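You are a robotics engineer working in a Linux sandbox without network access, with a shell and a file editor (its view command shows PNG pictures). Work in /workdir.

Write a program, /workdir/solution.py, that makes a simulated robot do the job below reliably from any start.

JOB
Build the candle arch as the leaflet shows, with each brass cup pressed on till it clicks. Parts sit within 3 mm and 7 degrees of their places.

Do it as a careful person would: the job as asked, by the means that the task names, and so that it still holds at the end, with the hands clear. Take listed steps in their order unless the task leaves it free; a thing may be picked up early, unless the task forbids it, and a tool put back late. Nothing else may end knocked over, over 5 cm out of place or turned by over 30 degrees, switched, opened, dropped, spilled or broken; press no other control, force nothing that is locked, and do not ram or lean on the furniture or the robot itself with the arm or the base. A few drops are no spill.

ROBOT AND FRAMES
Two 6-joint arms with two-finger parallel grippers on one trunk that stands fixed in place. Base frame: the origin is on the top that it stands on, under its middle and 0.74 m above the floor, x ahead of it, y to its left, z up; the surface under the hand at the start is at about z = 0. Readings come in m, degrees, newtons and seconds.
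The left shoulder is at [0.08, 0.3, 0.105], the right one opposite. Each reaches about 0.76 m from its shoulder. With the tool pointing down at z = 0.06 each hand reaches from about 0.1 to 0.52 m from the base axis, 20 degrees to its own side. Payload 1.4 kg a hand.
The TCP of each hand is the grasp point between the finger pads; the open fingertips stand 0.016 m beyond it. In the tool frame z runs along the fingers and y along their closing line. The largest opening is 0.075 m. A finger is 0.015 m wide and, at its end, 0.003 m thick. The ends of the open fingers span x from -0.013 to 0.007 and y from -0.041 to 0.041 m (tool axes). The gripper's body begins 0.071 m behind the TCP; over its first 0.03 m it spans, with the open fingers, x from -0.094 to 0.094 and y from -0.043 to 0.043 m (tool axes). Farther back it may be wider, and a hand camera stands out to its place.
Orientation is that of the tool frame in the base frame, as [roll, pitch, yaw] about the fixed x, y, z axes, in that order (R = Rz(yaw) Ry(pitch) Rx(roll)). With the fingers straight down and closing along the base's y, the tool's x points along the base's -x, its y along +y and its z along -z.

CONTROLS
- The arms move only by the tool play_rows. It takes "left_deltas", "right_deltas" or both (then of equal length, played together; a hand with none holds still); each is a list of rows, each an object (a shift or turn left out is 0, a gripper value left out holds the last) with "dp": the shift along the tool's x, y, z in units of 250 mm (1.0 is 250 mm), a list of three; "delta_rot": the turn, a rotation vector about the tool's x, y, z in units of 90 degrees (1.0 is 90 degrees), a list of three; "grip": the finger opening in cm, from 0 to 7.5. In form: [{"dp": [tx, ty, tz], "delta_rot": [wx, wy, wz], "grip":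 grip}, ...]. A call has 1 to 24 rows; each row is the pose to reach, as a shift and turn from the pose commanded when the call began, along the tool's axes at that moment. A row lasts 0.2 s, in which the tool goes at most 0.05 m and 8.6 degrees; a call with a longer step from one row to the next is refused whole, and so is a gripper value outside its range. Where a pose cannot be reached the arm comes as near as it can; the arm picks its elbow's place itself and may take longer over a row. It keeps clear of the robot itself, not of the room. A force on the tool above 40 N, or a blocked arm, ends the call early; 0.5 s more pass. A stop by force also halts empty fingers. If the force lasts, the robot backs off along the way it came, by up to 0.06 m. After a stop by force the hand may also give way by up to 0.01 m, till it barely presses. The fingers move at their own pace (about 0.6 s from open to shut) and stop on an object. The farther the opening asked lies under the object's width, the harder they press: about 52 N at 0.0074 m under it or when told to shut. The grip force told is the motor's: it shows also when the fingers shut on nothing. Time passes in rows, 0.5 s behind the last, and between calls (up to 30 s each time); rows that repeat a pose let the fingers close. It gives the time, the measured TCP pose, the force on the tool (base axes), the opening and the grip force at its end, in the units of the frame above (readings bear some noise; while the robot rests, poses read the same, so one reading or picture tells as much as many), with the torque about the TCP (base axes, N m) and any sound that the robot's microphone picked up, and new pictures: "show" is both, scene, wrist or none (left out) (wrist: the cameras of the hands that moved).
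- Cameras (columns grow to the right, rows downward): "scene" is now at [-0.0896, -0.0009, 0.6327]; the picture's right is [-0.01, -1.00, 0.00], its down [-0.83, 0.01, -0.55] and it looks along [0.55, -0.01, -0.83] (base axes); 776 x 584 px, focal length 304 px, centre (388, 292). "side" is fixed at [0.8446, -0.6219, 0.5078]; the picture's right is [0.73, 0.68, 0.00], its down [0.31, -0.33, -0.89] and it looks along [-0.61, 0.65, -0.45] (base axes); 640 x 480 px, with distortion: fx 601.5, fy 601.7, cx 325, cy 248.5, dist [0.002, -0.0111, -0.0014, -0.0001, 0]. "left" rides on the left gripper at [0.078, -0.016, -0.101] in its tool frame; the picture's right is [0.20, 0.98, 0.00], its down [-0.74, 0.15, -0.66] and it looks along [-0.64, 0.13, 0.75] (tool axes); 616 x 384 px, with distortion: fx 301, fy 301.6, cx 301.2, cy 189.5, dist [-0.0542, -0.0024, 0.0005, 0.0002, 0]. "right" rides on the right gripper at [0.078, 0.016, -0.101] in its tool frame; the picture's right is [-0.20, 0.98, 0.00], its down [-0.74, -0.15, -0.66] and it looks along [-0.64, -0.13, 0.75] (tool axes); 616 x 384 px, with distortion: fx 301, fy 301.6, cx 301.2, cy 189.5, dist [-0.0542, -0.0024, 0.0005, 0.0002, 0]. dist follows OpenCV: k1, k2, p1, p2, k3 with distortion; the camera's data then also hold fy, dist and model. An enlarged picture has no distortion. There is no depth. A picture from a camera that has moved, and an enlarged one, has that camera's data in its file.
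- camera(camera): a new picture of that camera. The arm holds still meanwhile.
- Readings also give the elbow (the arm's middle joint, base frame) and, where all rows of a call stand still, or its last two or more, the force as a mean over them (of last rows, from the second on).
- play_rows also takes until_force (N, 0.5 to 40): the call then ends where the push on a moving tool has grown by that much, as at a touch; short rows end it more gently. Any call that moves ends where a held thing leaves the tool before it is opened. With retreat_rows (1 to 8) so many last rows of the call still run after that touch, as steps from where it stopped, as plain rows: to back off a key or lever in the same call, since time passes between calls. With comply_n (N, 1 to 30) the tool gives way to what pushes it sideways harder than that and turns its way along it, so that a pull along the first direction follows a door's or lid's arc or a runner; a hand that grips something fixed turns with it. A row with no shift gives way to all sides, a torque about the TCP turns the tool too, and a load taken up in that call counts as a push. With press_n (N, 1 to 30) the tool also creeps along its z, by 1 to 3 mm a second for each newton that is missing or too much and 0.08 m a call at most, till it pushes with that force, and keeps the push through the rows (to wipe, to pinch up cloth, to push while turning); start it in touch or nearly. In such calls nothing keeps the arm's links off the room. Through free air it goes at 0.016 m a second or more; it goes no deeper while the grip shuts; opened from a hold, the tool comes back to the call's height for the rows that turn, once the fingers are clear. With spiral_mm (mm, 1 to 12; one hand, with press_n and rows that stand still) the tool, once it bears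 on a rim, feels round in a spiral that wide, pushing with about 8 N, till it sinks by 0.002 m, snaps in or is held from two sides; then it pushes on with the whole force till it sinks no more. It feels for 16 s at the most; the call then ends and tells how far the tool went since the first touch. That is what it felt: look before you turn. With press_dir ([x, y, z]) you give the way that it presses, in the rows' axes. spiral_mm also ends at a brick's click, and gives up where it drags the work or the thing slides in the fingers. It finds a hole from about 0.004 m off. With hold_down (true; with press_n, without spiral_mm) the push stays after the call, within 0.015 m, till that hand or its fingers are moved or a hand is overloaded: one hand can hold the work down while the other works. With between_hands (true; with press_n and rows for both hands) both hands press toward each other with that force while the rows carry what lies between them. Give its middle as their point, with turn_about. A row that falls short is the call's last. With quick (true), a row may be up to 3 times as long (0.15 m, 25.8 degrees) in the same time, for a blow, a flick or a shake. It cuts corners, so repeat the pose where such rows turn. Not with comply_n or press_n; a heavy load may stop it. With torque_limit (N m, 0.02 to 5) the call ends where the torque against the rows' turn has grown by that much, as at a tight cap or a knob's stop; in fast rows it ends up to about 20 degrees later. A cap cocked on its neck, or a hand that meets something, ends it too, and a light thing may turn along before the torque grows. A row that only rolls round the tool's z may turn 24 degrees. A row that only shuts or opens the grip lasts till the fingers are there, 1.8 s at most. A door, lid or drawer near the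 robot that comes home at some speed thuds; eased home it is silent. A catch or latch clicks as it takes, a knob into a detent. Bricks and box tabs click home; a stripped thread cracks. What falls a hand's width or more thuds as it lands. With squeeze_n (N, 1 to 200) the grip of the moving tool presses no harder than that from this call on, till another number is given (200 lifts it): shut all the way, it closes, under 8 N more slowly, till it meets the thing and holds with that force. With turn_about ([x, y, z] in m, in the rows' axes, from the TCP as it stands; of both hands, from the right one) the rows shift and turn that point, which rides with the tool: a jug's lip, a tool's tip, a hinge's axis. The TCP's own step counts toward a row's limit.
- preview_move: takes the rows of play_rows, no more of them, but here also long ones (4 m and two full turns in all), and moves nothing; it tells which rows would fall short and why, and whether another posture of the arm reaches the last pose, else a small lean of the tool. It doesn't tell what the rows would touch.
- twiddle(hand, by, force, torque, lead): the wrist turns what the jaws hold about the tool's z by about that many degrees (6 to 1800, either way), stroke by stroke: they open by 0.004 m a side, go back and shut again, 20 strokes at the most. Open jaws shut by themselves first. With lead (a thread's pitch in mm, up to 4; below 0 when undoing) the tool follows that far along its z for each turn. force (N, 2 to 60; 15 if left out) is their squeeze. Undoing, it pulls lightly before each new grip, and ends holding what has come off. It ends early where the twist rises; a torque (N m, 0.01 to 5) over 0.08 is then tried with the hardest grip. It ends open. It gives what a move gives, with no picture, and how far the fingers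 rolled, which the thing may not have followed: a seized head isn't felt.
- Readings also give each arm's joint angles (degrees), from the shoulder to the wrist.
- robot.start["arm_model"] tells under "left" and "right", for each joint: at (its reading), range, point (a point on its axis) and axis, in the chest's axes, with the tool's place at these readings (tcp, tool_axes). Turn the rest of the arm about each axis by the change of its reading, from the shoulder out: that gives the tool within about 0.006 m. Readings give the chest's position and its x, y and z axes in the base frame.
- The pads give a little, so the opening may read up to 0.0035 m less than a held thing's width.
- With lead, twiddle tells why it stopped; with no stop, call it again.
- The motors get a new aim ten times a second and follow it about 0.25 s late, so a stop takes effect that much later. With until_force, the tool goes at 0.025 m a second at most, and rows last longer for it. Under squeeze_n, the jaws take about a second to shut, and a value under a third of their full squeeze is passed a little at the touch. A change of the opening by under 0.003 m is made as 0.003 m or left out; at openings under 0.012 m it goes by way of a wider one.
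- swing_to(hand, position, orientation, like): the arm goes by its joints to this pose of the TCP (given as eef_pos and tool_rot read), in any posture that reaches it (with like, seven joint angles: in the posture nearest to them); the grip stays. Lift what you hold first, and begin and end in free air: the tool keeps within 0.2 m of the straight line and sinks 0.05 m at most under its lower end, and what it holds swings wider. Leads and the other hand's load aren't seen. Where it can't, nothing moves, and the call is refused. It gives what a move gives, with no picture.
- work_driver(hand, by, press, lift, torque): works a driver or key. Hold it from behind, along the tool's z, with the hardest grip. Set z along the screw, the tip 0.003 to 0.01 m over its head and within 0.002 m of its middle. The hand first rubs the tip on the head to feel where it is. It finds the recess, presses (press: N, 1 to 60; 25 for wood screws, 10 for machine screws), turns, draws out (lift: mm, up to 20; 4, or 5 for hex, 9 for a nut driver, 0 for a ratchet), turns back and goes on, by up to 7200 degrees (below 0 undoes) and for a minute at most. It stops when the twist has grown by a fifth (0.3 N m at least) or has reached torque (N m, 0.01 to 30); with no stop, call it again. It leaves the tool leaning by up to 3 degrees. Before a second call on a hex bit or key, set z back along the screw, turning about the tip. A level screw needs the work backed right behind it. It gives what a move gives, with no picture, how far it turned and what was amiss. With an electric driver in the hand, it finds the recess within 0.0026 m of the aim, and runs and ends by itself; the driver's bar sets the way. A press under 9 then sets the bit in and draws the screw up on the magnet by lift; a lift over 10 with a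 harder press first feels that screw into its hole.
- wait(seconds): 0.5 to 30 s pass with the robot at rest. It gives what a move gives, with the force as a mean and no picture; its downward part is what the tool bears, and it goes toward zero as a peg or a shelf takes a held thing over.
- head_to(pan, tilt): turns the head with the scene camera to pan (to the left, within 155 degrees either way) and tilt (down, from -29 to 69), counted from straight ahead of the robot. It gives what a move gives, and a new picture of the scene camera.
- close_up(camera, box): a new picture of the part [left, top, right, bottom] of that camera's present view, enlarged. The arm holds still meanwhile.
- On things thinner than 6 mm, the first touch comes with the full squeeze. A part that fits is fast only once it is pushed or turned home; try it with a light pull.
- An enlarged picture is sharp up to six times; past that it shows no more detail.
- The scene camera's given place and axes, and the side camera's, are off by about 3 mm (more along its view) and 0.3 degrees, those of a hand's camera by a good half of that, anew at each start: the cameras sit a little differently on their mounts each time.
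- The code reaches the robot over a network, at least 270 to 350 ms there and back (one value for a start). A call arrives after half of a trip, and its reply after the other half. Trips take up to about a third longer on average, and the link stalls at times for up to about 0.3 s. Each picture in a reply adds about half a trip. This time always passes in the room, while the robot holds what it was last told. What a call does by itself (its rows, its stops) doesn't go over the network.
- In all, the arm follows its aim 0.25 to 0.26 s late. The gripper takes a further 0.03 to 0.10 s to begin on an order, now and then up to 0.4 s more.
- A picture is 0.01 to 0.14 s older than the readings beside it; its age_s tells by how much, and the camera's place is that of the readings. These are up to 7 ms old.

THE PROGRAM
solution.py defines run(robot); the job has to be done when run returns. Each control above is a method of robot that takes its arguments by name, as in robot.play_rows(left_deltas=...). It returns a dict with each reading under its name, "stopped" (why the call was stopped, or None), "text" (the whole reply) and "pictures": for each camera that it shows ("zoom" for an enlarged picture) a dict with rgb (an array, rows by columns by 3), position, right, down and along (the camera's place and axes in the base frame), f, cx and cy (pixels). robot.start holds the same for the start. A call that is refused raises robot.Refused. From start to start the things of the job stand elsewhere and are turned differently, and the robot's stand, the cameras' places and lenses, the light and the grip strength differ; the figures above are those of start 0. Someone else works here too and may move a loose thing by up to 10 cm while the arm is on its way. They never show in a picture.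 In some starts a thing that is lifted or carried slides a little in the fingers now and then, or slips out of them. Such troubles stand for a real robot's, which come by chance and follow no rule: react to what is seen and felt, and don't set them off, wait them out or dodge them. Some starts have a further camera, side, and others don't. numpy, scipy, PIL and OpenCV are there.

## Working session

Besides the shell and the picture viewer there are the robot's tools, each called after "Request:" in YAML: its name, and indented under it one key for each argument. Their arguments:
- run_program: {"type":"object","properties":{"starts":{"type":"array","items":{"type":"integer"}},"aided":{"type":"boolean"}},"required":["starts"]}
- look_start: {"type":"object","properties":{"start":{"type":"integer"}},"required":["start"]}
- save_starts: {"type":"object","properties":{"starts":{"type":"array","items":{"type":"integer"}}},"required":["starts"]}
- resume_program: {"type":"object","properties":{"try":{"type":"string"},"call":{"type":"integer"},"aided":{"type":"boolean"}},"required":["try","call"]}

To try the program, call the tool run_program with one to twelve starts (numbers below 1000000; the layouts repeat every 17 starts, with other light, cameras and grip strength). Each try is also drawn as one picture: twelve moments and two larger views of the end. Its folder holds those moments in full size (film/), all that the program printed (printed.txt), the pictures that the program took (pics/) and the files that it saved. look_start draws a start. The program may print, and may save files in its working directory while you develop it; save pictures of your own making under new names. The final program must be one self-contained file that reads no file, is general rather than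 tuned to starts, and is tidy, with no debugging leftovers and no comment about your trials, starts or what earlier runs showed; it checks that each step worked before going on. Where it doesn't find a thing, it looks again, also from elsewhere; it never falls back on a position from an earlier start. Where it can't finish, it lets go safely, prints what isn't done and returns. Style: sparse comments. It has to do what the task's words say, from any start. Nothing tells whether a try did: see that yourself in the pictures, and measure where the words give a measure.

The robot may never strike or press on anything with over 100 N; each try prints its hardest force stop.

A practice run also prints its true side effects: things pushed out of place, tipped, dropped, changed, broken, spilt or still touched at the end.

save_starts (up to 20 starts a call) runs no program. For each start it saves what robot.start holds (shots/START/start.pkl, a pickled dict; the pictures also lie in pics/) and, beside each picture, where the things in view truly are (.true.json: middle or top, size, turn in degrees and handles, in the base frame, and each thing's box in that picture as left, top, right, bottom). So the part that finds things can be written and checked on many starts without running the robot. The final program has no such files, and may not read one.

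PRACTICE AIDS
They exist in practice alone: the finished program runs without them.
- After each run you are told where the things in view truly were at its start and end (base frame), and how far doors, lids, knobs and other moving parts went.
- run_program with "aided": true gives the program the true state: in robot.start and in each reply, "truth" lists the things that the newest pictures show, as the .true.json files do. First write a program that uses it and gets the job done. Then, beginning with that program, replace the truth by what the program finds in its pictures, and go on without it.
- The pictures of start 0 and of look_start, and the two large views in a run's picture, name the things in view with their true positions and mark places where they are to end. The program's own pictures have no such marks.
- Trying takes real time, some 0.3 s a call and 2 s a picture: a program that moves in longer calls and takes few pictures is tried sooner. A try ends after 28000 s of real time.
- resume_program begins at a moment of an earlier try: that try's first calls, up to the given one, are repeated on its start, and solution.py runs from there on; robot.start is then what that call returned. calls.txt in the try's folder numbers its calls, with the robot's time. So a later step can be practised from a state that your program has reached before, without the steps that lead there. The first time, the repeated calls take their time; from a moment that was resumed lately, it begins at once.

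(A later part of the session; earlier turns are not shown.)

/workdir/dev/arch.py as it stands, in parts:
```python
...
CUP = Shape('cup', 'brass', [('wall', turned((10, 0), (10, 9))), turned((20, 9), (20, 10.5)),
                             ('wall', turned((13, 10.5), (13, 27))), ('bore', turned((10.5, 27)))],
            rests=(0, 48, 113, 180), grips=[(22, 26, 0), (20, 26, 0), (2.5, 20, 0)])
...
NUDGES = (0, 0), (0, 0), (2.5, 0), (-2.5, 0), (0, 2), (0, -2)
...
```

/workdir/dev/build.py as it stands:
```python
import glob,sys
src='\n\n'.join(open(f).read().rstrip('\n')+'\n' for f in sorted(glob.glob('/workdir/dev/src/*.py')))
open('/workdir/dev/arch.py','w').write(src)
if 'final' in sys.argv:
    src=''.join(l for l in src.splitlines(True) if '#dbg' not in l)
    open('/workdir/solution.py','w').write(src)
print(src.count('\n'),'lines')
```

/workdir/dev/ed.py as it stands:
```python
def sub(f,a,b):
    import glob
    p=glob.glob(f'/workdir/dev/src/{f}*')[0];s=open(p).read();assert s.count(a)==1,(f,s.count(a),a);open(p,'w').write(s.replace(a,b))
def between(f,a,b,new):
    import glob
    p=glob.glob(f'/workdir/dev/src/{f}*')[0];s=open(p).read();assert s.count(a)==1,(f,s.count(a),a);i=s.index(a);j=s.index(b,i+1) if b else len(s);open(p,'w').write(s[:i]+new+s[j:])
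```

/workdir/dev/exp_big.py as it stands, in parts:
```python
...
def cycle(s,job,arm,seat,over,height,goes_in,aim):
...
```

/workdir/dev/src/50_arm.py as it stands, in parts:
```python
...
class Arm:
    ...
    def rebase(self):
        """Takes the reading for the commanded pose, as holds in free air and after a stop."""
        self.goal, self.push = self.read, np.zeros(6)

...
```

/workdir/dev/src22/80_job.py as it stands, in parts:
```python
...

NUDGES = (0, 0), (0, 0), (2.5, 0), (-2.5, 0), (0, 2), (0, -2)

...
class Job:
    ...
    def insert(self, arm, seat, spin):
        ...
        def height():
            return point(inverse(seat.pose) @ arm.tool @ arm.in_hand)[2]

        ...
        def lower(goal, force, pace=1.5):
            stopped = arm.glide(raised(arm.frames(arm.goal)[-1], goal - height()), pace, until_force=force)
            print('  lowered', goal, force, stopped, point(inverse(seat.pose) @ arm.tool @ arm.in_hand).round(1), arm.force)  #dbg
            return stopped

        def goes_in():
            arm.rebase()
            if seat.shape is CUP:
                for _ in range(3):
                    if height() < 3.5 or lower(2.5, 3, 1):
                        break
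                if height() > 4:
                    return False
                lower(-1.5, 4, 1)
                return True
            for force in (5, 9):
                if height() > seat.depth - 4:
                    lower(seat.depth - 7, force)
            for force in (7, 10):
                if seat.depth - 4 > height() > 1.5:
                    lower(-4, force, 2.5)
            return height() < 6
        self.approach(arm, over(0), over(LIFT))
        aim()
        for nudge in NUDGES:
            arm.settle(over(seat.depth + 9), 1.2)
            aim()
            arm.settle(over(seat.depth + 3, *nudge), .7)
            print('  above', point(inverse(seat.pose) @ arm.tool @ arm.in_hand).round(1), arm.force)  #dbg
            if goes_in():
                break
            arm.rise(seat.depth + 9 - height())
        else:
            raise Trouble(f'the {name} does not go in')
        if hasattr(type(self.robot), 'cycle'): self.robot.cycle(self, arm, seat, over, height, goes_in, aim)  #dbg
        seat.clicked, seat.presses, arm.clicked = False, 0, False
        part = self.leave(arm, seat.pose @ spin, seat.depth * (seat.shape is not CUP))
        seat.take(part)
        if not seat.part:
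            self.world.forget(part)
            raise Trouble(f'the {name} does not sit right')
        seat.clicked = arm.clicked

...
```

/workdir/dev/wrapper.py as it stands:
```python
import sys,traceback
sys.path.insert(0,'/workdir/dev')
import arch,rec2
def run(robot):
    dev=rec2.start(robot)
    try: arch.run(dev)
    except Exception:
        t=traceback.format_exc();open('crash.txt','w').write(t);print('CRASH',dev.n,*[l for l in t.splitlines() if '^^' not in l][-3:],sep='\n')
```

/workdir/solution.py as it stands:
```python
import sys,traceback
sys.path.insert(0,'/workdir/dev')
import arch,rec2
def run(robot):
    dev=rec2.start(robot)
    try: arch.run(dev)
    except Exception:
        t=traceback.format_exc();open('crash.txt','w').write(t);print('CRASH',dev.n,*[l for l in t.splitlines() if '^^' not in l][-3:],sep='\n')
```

```bash
cd /workdir/dev; export OMP_NUM_THREADS=1 OPENBLAS_NUM_THREADS=1; python3 - <<'E'
from ed import *
between('80',"        def goes_in():","            for force in (5, 9):","""        def goes_in(attempt):
            arm.rebase()
            if seat.shape is CUP:
                for _ in range(3):
                    if height() < 4 or lower(2, 3.5 + .7 * attempt, 1):
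                        break
                if height() < 5.2:
                    lower(-1.5, 4, 1)
                return height() < 4
""")
sub('80',"""        for nudge in NUDGES:
""","""        for attempt, nudge in enumerate(NUDGES * (.6 if seat.shape is CUP else 1)):
""")
sub('80',"if goes_in():","if goes_in(attempt):")
sub('80',"NUDGES = (0, 0), (0, 0), (2.5, 0), (-2.5, 0), (0, 2), (0, -2)","NUDGES = np.array([(0, 0), (0, 0), (2.5, 0), (-2.5, 0), (0, 2), (0, -2)])")
sub('80',"""        if hasattr(type(self.robot), 'cycle'): self.robot.cycle(self, arm, seat, over, height, goes_in, aim)  #dbg
""","")
E
python3 build.py; cp wrapper.py ../solution.py; rm -rf ../runs/00[1-7]_* ../runs/01[2-9]_*/pics ../runs/030_*/pics; python3 -c "
for s in range(187,230): print(s,s%17,end=' | ')"
```

```text
1738 lines
187 0 | 188 1 | 189 2 | 190 3 | 191 4 | 192 5 | 193 6 | 194 7 | 195 8 | 196 9 | 197 10 | 198 11 | 199 12 | 200 13 | 201 14 | 202 15 | 203 16 | 204 0 | 205 1 | 206 2 | 207 3 | 208 4 | 209 5 | 210 6 | 211 7 | 212 8 | 213 9 | 214 10 | 215 11 | 216 12 | 217 13 | 218 14 | 219 15 | 220 16 | 221 0 | 222 1 | 223 2 | 224 3 | 225 4 | 226 5 | 227 6 | 228 7 | 229 8 | 
```

Request:
run_program:
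  starts: [187,188,193,196,197,203]
  aided: true

```text
start 187: the program ran to its end; ended at 1107 s after 647 calls; force stops 0; side effects: none; picture: runs/032_start187/film.png
truly, at the start (base frame, m): candle arch foot middle [0.35, 0.021, 0.014], turned -85.0 degrees; short column middle [0.396, 0.473, 0.027], turned 143.0 degrees; medium column middle [0.328, 0.192, 0.029], turned 3.0 degrees; tall column middle [0.34, 0.345, 0.06], turned -90.0 degrees; medium column middle [0.367, 0.265, 0.047], turned 146.0 degrees; short column middle [0.239, 0.215, 0.027], turned 50.0 degrees; wooden heart middle [0.272, 0.425, 0.034], turned -90.0 degrees; wooden star middle [0.272, 0.345, 0.039], turned -90.0 degrees; wooden heart middle [0.272, 0.265, 0.034], turned -90.0 degrees; arch candle middle [0.422, -0.187, 0.052], turned -93.0 degrees; arch candle middle [0.419, -0.235, 0.052], turned -93.0 degrees; arch candle middle [0.417, -0.283, 0.052], turned -93.0 degrees; arch candle middle [0.414, -0.331, 0.052], turned -93.0 degrees; arch candle middle [0.412, -0.379, 0.052], turned -93.0 degrees; brass candle cup middle [0.279, -0.194, 0.022], turned -93.0 degrees; brass candle cup middle [0.16, -0.371, 0.014], turned -97.0 degrees
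truly, at the end (base frame, m): candle arch foot middle [0.35, 0.021, 0.014], turned -85.0 degrees; short column middle [0.377, -0.096, 0.039], turned 91.0 degrees; medium column middle [0.372, -0.037, 0.051], turned 15.0 degrees; tall column middle [0.367, 0.023, 0.064], turned -115.0 degrees; medium column middle [0.362, 0.083, 0.051], turned 131.0 degrees; short column middle [0.356, 0.143, 0.039], turned 18.0 degrees; wooden heart middle [0.315, 0.109, 0.04], turned 94.0 degrees; wooden star middle [0.323, 0.019, 0.045], turned 95.0 degrees; wooden heart middle [0.331, -0.071, 0.04], turned -85.0 degrees; arch candle middle [0.357, 0.143, 0.113], turned -55.0 degrees; arch candle middle [0.372, -0.037, 0.138], turned -75.0 degrees; arch candle middle [0.362, 0.083, 0.138], turned -46.0 degrees; arch candle middle [0.377, -0.096, 0.113], turned -75.0 degrees; arch candle middle [0.367, 0.023, 0.163], turned 14.0 degrees; brass candle cup middle [0.356, 0.143, 0.072], turned -71.0 degrees; brass candle cup middle [0.372, -0.037, 0.097], turned 159.0 degrees
c410 Trying again, since the cup does not go in.
c647 The candle arch is built.

start 188: the program ran to its end; ended at 1089 s after 622 calls; force stops 0; side effects: none; picture: runs/032_start188/film.png
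truly, at the start (base frame, m): candle arch foot middle [0.324, -0.069, 0.014], turned -93.0 degrees; short column middle [0.356, 0.226, 0.035], turned 132.0 degrees; medium column middle [0.419, 0.128, 0.039], turned -140.0 degrees; tall column middle [0.335, 0.283, 0.06], turned -90.0 degrees; medium column middle [0.421, 0.371, 0.047], turned 133.0 degrees; short column middle [0.363, 0.326, 0.035], turned -6.0 degrees; wooden heart middle [0.267, 0.363, 0.034], turned -90.0 degrees; wooden star middle [0.267, 0.283, 0.039], turned -90.0 degrees; wooden heart middle [0.267, 0.203, 0.034], turned -90.0 degrees; arch candle middle [0.41, -0.289, 0.052], turned -90.0 degrees; arch candle middle [0.41, -0.337, 0.052], turned -90.0 degrees; arch candle middle [0.41, -0.385, 0.052], turned -90.0 degrees; arch candle middle [0.41, -0.433, 0.052], turned -90.0 degrees; arch candle middle [0.41, -0.481, 0.052], turned -90.0 degrees; brass candle cup middle [0.255, -0.267, 0.022], turned -113.0 degrees; brass candle cup middle [0.195, -0.34, 0.014], turned -128.0 degrees
truly, at the end (base frame, m): candle arch foot middle [0.324, -0.069, 0.014], turned -93.0 degrees; short column middle [0.346, 0.05, 0.039], turned 117.0 degrees; medium column middle [0.338, -0.129, 0.051], turned -169.0 degrees; tall column middle [0.341, -0.07, 0.064], turned -74.0 degrees; medium column middle [0.344, -0.01, 0.051], turned 115.0 degrees; short column middle [0.336, -0.189, 0.039], turned -63.0 degrees; wooden heart middle [0.301, 0.022, 0.04], turned 87.0 degrees; wooden star middle [0.297, -0.068, 0.045], turned -93.0 degrees; wooden heart middle [0.293, -0.158, 0.04], turned -93.0 degrees; arch candle middle [0.346, 0.05, 0.113], turned -44.0 degrees; arch candle middle [0.336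, -0.189, 0.113], turned -82.0 degrees; arch candle middle [0.344, -0.01, 0.138], turned -50.0 degrees; arch candle middle [0.339, -0.129, 0.138], turned -73.0 degrees; arch candle middle [0.341, -0.07, 0.163], turned 8.0 degrees; brass candle cup middle [0.338, -0.129, 0.097], turned -82.0 degrees; brass candle cup middle [0.346, 0.05, 0.072], turned -141.0 degrees
c233 Trying again, since the tall column left the fingers.
c622 The candle arch is built.

start 193: the program ran to its end; ended at 1043 s after 605 calls; force stops 0; side effects: none; picture: runs/032_start193/film.png
truly, at the start (base frame, m): candle arch foot middle [0.343, -0.173, 0.014], turned -100.0 degrees; short column middle [0.471, 0.296, 0.011], turned -19.0 degrees; medium column middle [0.401, 0.152, 0.047], turned 132.0 degrees; tall column middle [0.343, 0.146, 0.06], turned -93.0 degrees; medium column middle [0.245, 0.227, 0.047], turned 161.0 degrees; short column middle [0.399, 0.227, 0.035], turned 81.0 degrees; wooden heart middle [0.279, 0.229, 0.034], turned -93.0 degrees; wooden star middle [0.275, 0.15, 0.039], turned -93.0 degrees; wooden heart middle [0.27, 0.07, 0.034], turned -93.0 degrees; arch candle middle [0.41, -0.389, 0.052], turned -90.0 degrees; arch candle middle [0.41, -0.437, 0.052], turned -90.0 degrees; arch candle middle [0.41, -0.485, 0.052], turned -90.0 degrees; arch candle middle [0.41, -0.533, 0.052], turned -90.0 degrees; arch candle middle [0.41, -0.581, 0.052], turned -90.0 degrees; brass candle cup middle [0.233, -0.355, 0.014], turned -86.0 degrees; brass candle cup middle [0.246, -0.515, 0.022], turned -100.0 degrees
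truly, at the end (base frame, m): candle arch foot middle [0.343, -0.173, 0.014], turned -100.0 degrees; short column middle [0.339, -0.295, 0.039], turned -151.0 degrees; medium column middle [0.371, -0.118, 0.051], turned 95.0 degrees; tall column middle [0.36, -0.176, 0.064], turned -145.0 degrees; medium column middle [0.35, -0.235, 0.051], turned 113.0 degrees; short column middle [0.382, -0.058, 0.039], turned 53.0 degrees; wooden heart middle [0.301, -0.257, 0.04], turned -100.0 degrees; wooden star middle [0.317, -0.169, 0.045], turned -100.0 degrees; wooden heart middle [0.333, -0.08, 0.04], turned -100.0 degrees; arch candle middle [0.382, -0.058, 0.113], turned -60.0 degrees; arch candle middle [0.339, -0.295, 0.113], turned -90.0 degrees; arch candle middle [0.371, -0.118, 0.138], turned -61.0 degrees; arch candle middle [0.35, -0.235, 0.138], turned -80.0 degrees; arch candle middle [0.36, -0.177, 0.163], turned 9.0 degrees; brass candle cup middle [0.35, -0.235, 0.097], turned -36.0 degrees; brass candle cup middle [0.339, -0.295, 0.072], turned -73.0 degrees
c299 Trying again, since the cup is not where it was.
c605 The candle arch is built.

start 196: the program ran to its end; ended at 1014 s after 564 calls; force stops 0; side effects: none; picture: runs/032_start196/film.png
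truly, at the start (base frame, m): candle arch foot middle [0.288, 0.092, 0.014], turned -95.0 degrees; short column middle [0.347, 0.509, 0.035], turned -5.0 degrees; medium column middle [0.261, 0.482, 0.047], turned -47.0 degrees; tall column middle [0.29, 0.395, 0.06], turned -90.0 degrees; medium column middle [0.406, 0.478, 0.039], turned 100.0 degrees; short column middle [0.323, 0.282, 0.035], turned -171.0 degrees; wooden heart middle [0.222, 0.475, 0.034], turned -90.0 degrees; wooden star middle [0.222, 0.395, 0.039], turned -90.0 degrees; wooden heart middle [0.222, 0.315, 0.034], turned -90.0 degrees; arch candle middle [0.36, -0.139, 0.052], turned -90.0 degrees; arch candle middle [0.36, -0.187, 0.052], turned -90.0 degrees; arch candle middle [0.36, -0.235, 0.052], turned -90.0 degrees; arch candle middle [0.36, -0.283, 0.052], turned -90.0 degrees; arch candle middle [0.36, -0.331, 0.052], turned -90.0 degrees; brass candle cup middle [0.233, -0.103, 0.017], turned -19.0 degrees; brass candle cup middle [0.171, -0.216, 0.016], turned -96.0 degrees
truly, at the end (base frame, m): candle arch foot middle [0.288, 0.092, 0.014], turned -95.0 degrees; short column middle [0.294, -0.029, 0.039], turned -57.0 degrees; medium column middle [0.31, 0.15, 0.051], turned -92.0 degrees; tall column middle [0.305, 0.091, 0.064], turned -123.0 degrees; medium column middle [0.299, 0.031, 0.051], turned 52.0 degrees; short column middle [0.316, 0.21, 0.039], turned -177.0 degrees; wooden heart middle [0.253, 0.005, 0.04], turned 85.0 degrees; wooden star middle [0.261, 0.095, 0.045], turned 85.0 degrees; wooden heart middle [0.269, 0.184, 0.04], turned -95.0 degrees; arch candle middle [0.316, 0.21, 0.113], turned -45.0 degrees; arch candle middle [0.31, 0.151, 0.138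], turned -47.0 degrees; arch candle middle [0.305, 0.091, 0.163], turned -44.0 degrees; arch candle middle [0.3, 0.031, 0.138], turned -45.0 degrees; arch candle middle [0.295, -0.029, 0.113], turned -65.0 degrees; brass candle cup middle [0.316, 0.21, 0.072], turned 131.0 degrees; brass candle cup middle [0.299, 0.031, 0.097], turned -169.0 degrees
c564 The candle arch is built.

start 197: the program ran to its end; ended at 1087 s after 619 calls; force stops 0; side effects: none; picture: runs/032_start197/film.png
truly, at the start (base frame, m): candle arch foot middle [0.291, -0.01, 0.014], turned -125.0 degrees; short column middle [0.273, 0.422, 0.027], turned 79.0 degrees; medium column middle [0.405, 0.129, 0.011], turned 65.0 degrees; tall column middle [0.34, 0.295, 0.06], turned -90.0 degrees; medium column middle [0.369, 0.404, 0.047], turned 62.0 degrees; short column middle [0.418, 0.207, 0.035], turned -32.0 degrees; wooden heart middle [0.272, 0.375, 0.034], turned -90.0 degrees; wooden star middle [0.272, 0.295, 0.039], turned -90.0 degrees; wooden heart middle [0.272, 0.215, 0.034], turned -90.0 degrees; arch candle middle [0.41, -0.239, 0.052], turned -90.0 degrees; arch candle middle [0.41, -0.287, 0.052], turned -90.0 degrees; arch candle middle [0.41, -0.335, 0.052], turned -90.0 degrees; arch candle middle [0.41, -0.383, 0.052], turned -90.0 degrees; arch candle middle [0.41, -0.431, 0.052], turned -90.0 degrees; brass candle cup middle [0.227, -0.213, 0.017], turned 138.0 degrees; brass candle cup middle [0.217, -0.335, 0.014], turned 38.0 degrees
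truly, at the end (base frame, m): candle arch foot middle [0.292, -0.012, 0.014], turned -125.0 degrees; short column middle [0.374, 0.076, 0.039], turned 23.0 degrees; medium column middle [0.272, -0.071, 0.051], turned 45.0 degrees; tall column middle [0.306, -0.022, 0.064], turned -115.0 degrees; medium column middle [0.34, 0.028, 0.051], turned 19.0 degrees; short column middle [0.237, -0.12, 0.039], turned -48.0 degrees; wooden heart middle [0.321, 0.077, 0.04], turned -124.0 degrees; wooden star middle [0.27, 0.003, 0.045], turned -124.0 degrees; wooden heart middle [0.218, -0.071, 0.04], turned -125.0 degrees; arch candle middle [0.306, -0.022, 0.163], turned -54.0 degrees; arch candle middle [0.272, -0.071, 0.138], turned -55.0 degrees; arch candle middle [0.341, 0.028, 0.138], turned -43.0 degrees; arch candle middle [0.237, -0.12, 0.113], turned -46.0 degrees; arch candle middle [0.374, 0.076, 0.113], turned -14.0 degrees; brass candle cup middle [0.272, -0.071, 0.097], turned 94.0 degrees; brass candle cup middle [0.237, -0.12, 0.072], turned 30.0 degrees
c619 The candle arch is built.

start 203: the program ran to its end; ended at 994 s after 589 calls; force stops 0; side effects: none; picture: runs/032_start203/film.png
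truly, at the start (base frame, m): candle arch foot middle [0.337, 0.11, 0.014], turned -90.0 degrees; short column middle [0.274, 0.304, 0.011], turned 132.0 degrees; medium column middle [0.392, 0.518, 0.047], turned -76.0 degrees; tall column middle [0.34, 0.445, 0.06], turned -90.0 degrees; medium column middle [0.391, 0.316, 0.039], turned 40.0 degrees; short column middle [0.379, 0.455, 0.035], turned 102.0 degrees; wooden heart middle [0.272, 0.525, 0.034], turned -90.0 degrees; wooden star middle [0.272, 0.445, 0.039], turned -90.0 degrees; wooden heart middle [0.272, 0.365, 0.034], turned -90.0 degrees; arch candle middle [0.41, -0.089, 0.052], turned -90.0 degrees; arch candle middle [0.41, -0.137, 0.052], turned -90.0 degrees; arch candle middle [0.41, -0.185, 0.052], turned -90.0 degrees; arch candle middle [0.41, -0.233, 0.052], turned -90.0 degrees; arch candle middle [0.41, -0.281, 0.052], turned -90.0 degrees; brass candle cup middle [0.222, -0.074, 0.017], turned -57.0 degrees; brass candle cup middle [0.164, -0.247, 0.014], turned 91.0 degrees
truly, at the end (base frame, m): candle arch foot middle [0.337, 0.11, 0.014], turned -90.0 degrees; short column middle [0.355, -0.01, 0.039], turned 76.0 degrees; medium column middle [0.355, 0.05, 0.051], turned -120.0 degrees; tall column middle [0.354, 0.11, 0.064], turned -120.0 degrees; medium column middle [0.354, 0.17, 0.051], turned 25.0 degrees; short column middle [0.354, 0.23, 0.039], turned 71.0 degrees; wooden heart middle [0.311, 0.02, 0.04], turned 90.0 degrees; wooden star middle [0.31, 0.11, 0.045], turned 90.0 degrees; wooden heart middle [0.309, 0.2, 0.04], turned -89.0 degrees; arch candle middle [0.354, 0.23, 0.113], turned -51.0 degrees; arch candle middle [0.354, 0.17, 0.138], turned -49.0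 degrees; arch candle middle [0.354, 0.11, 0.163], turned -49.0 degrees; arch candle middle [0.354, 0.05, 0.138], turned -32.0 degrees; arch candle middle [0.355, -0.01, 0.113], turned 2.0 degrees; brass candle cup middle [0.353, 0.23, 0.072], turned 39.0 degrees; brass candle cup middle [0.355, 0.05, 0.097], turned 144.0 degrees
c589 The candle arch is built.
```

```bash
cd /workdir; ls; ls dev; ls dev/src; wc -l dev/src/*.py
```

```text
dev
pics
runs
shots
solution.py
start0
__pycache__
arch.py
arch13.py
arch_v1.py
arm0.py
build.py
c212.json
cal.pkl
cal1.py
cal2.pkl
cal2.py
cal3.py
cal4.py
calls.py
clear.py
col1.py
collect1.py
collect2.py
core.py
data.py
drift.pkl
drift.py
drift2.py
drift3.py
dwell.json
dwell.log
ed.py
ent.py
exp_big.py
exp_cycle.py
exp_dwell.py
exp_hop.py
find0.png
find1.png
find10.png
find11.png
find13.png
find14.png
find16.png
find2.png
find3.png
find6.png
find7.png
find9.png
fingers.py
footgeo.py
footjumps.py
fric.py
jolt2.py
jolts.py
kerr.pkl
kerr.py
kfit.py
kfit2.py
kin.py
layouts.py
m.png
m0.png
m1.png
m2.png
m4.png
m5.png
m8.png
mini.py
mont.py
mv.py
reach.py
rec.py
rec2.py
replay.py
rv.py
screen.py
sh.py
src
src13
src20
src21
src22
steps.py
stiff.py
t1.py
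t_find.py
t_flip.py
t_hold.py
t_parts.py
t_plan.py
t_survey.py
tools.py
tr.py
v1.py
v2.py
vis0.py
world0.pkl
world1.pkl
world10.pkl
world11.pkl
world13.pkl
world14.pkl
world16.pkl
world2.pkl
world3.pkl
world6.pkl
world7.pkl
world9.pkl
wrapper.py
10_base.py
20_things.py
30_view.py
40_fit.py
50_arm.py
60_world.py
70_plan.py
80_job.py
  137 dev/src/10_base.py
  190 dev/src/20_things.py
  154 dev/src/30_view.py
  107 dev/src/40_fit.py
  215 dev/src/50_arm.py
  265 dev/src/60_world.py
  144 dev/src/70_plan.py
  512 dev/src/80_job.py
 1724 total
```

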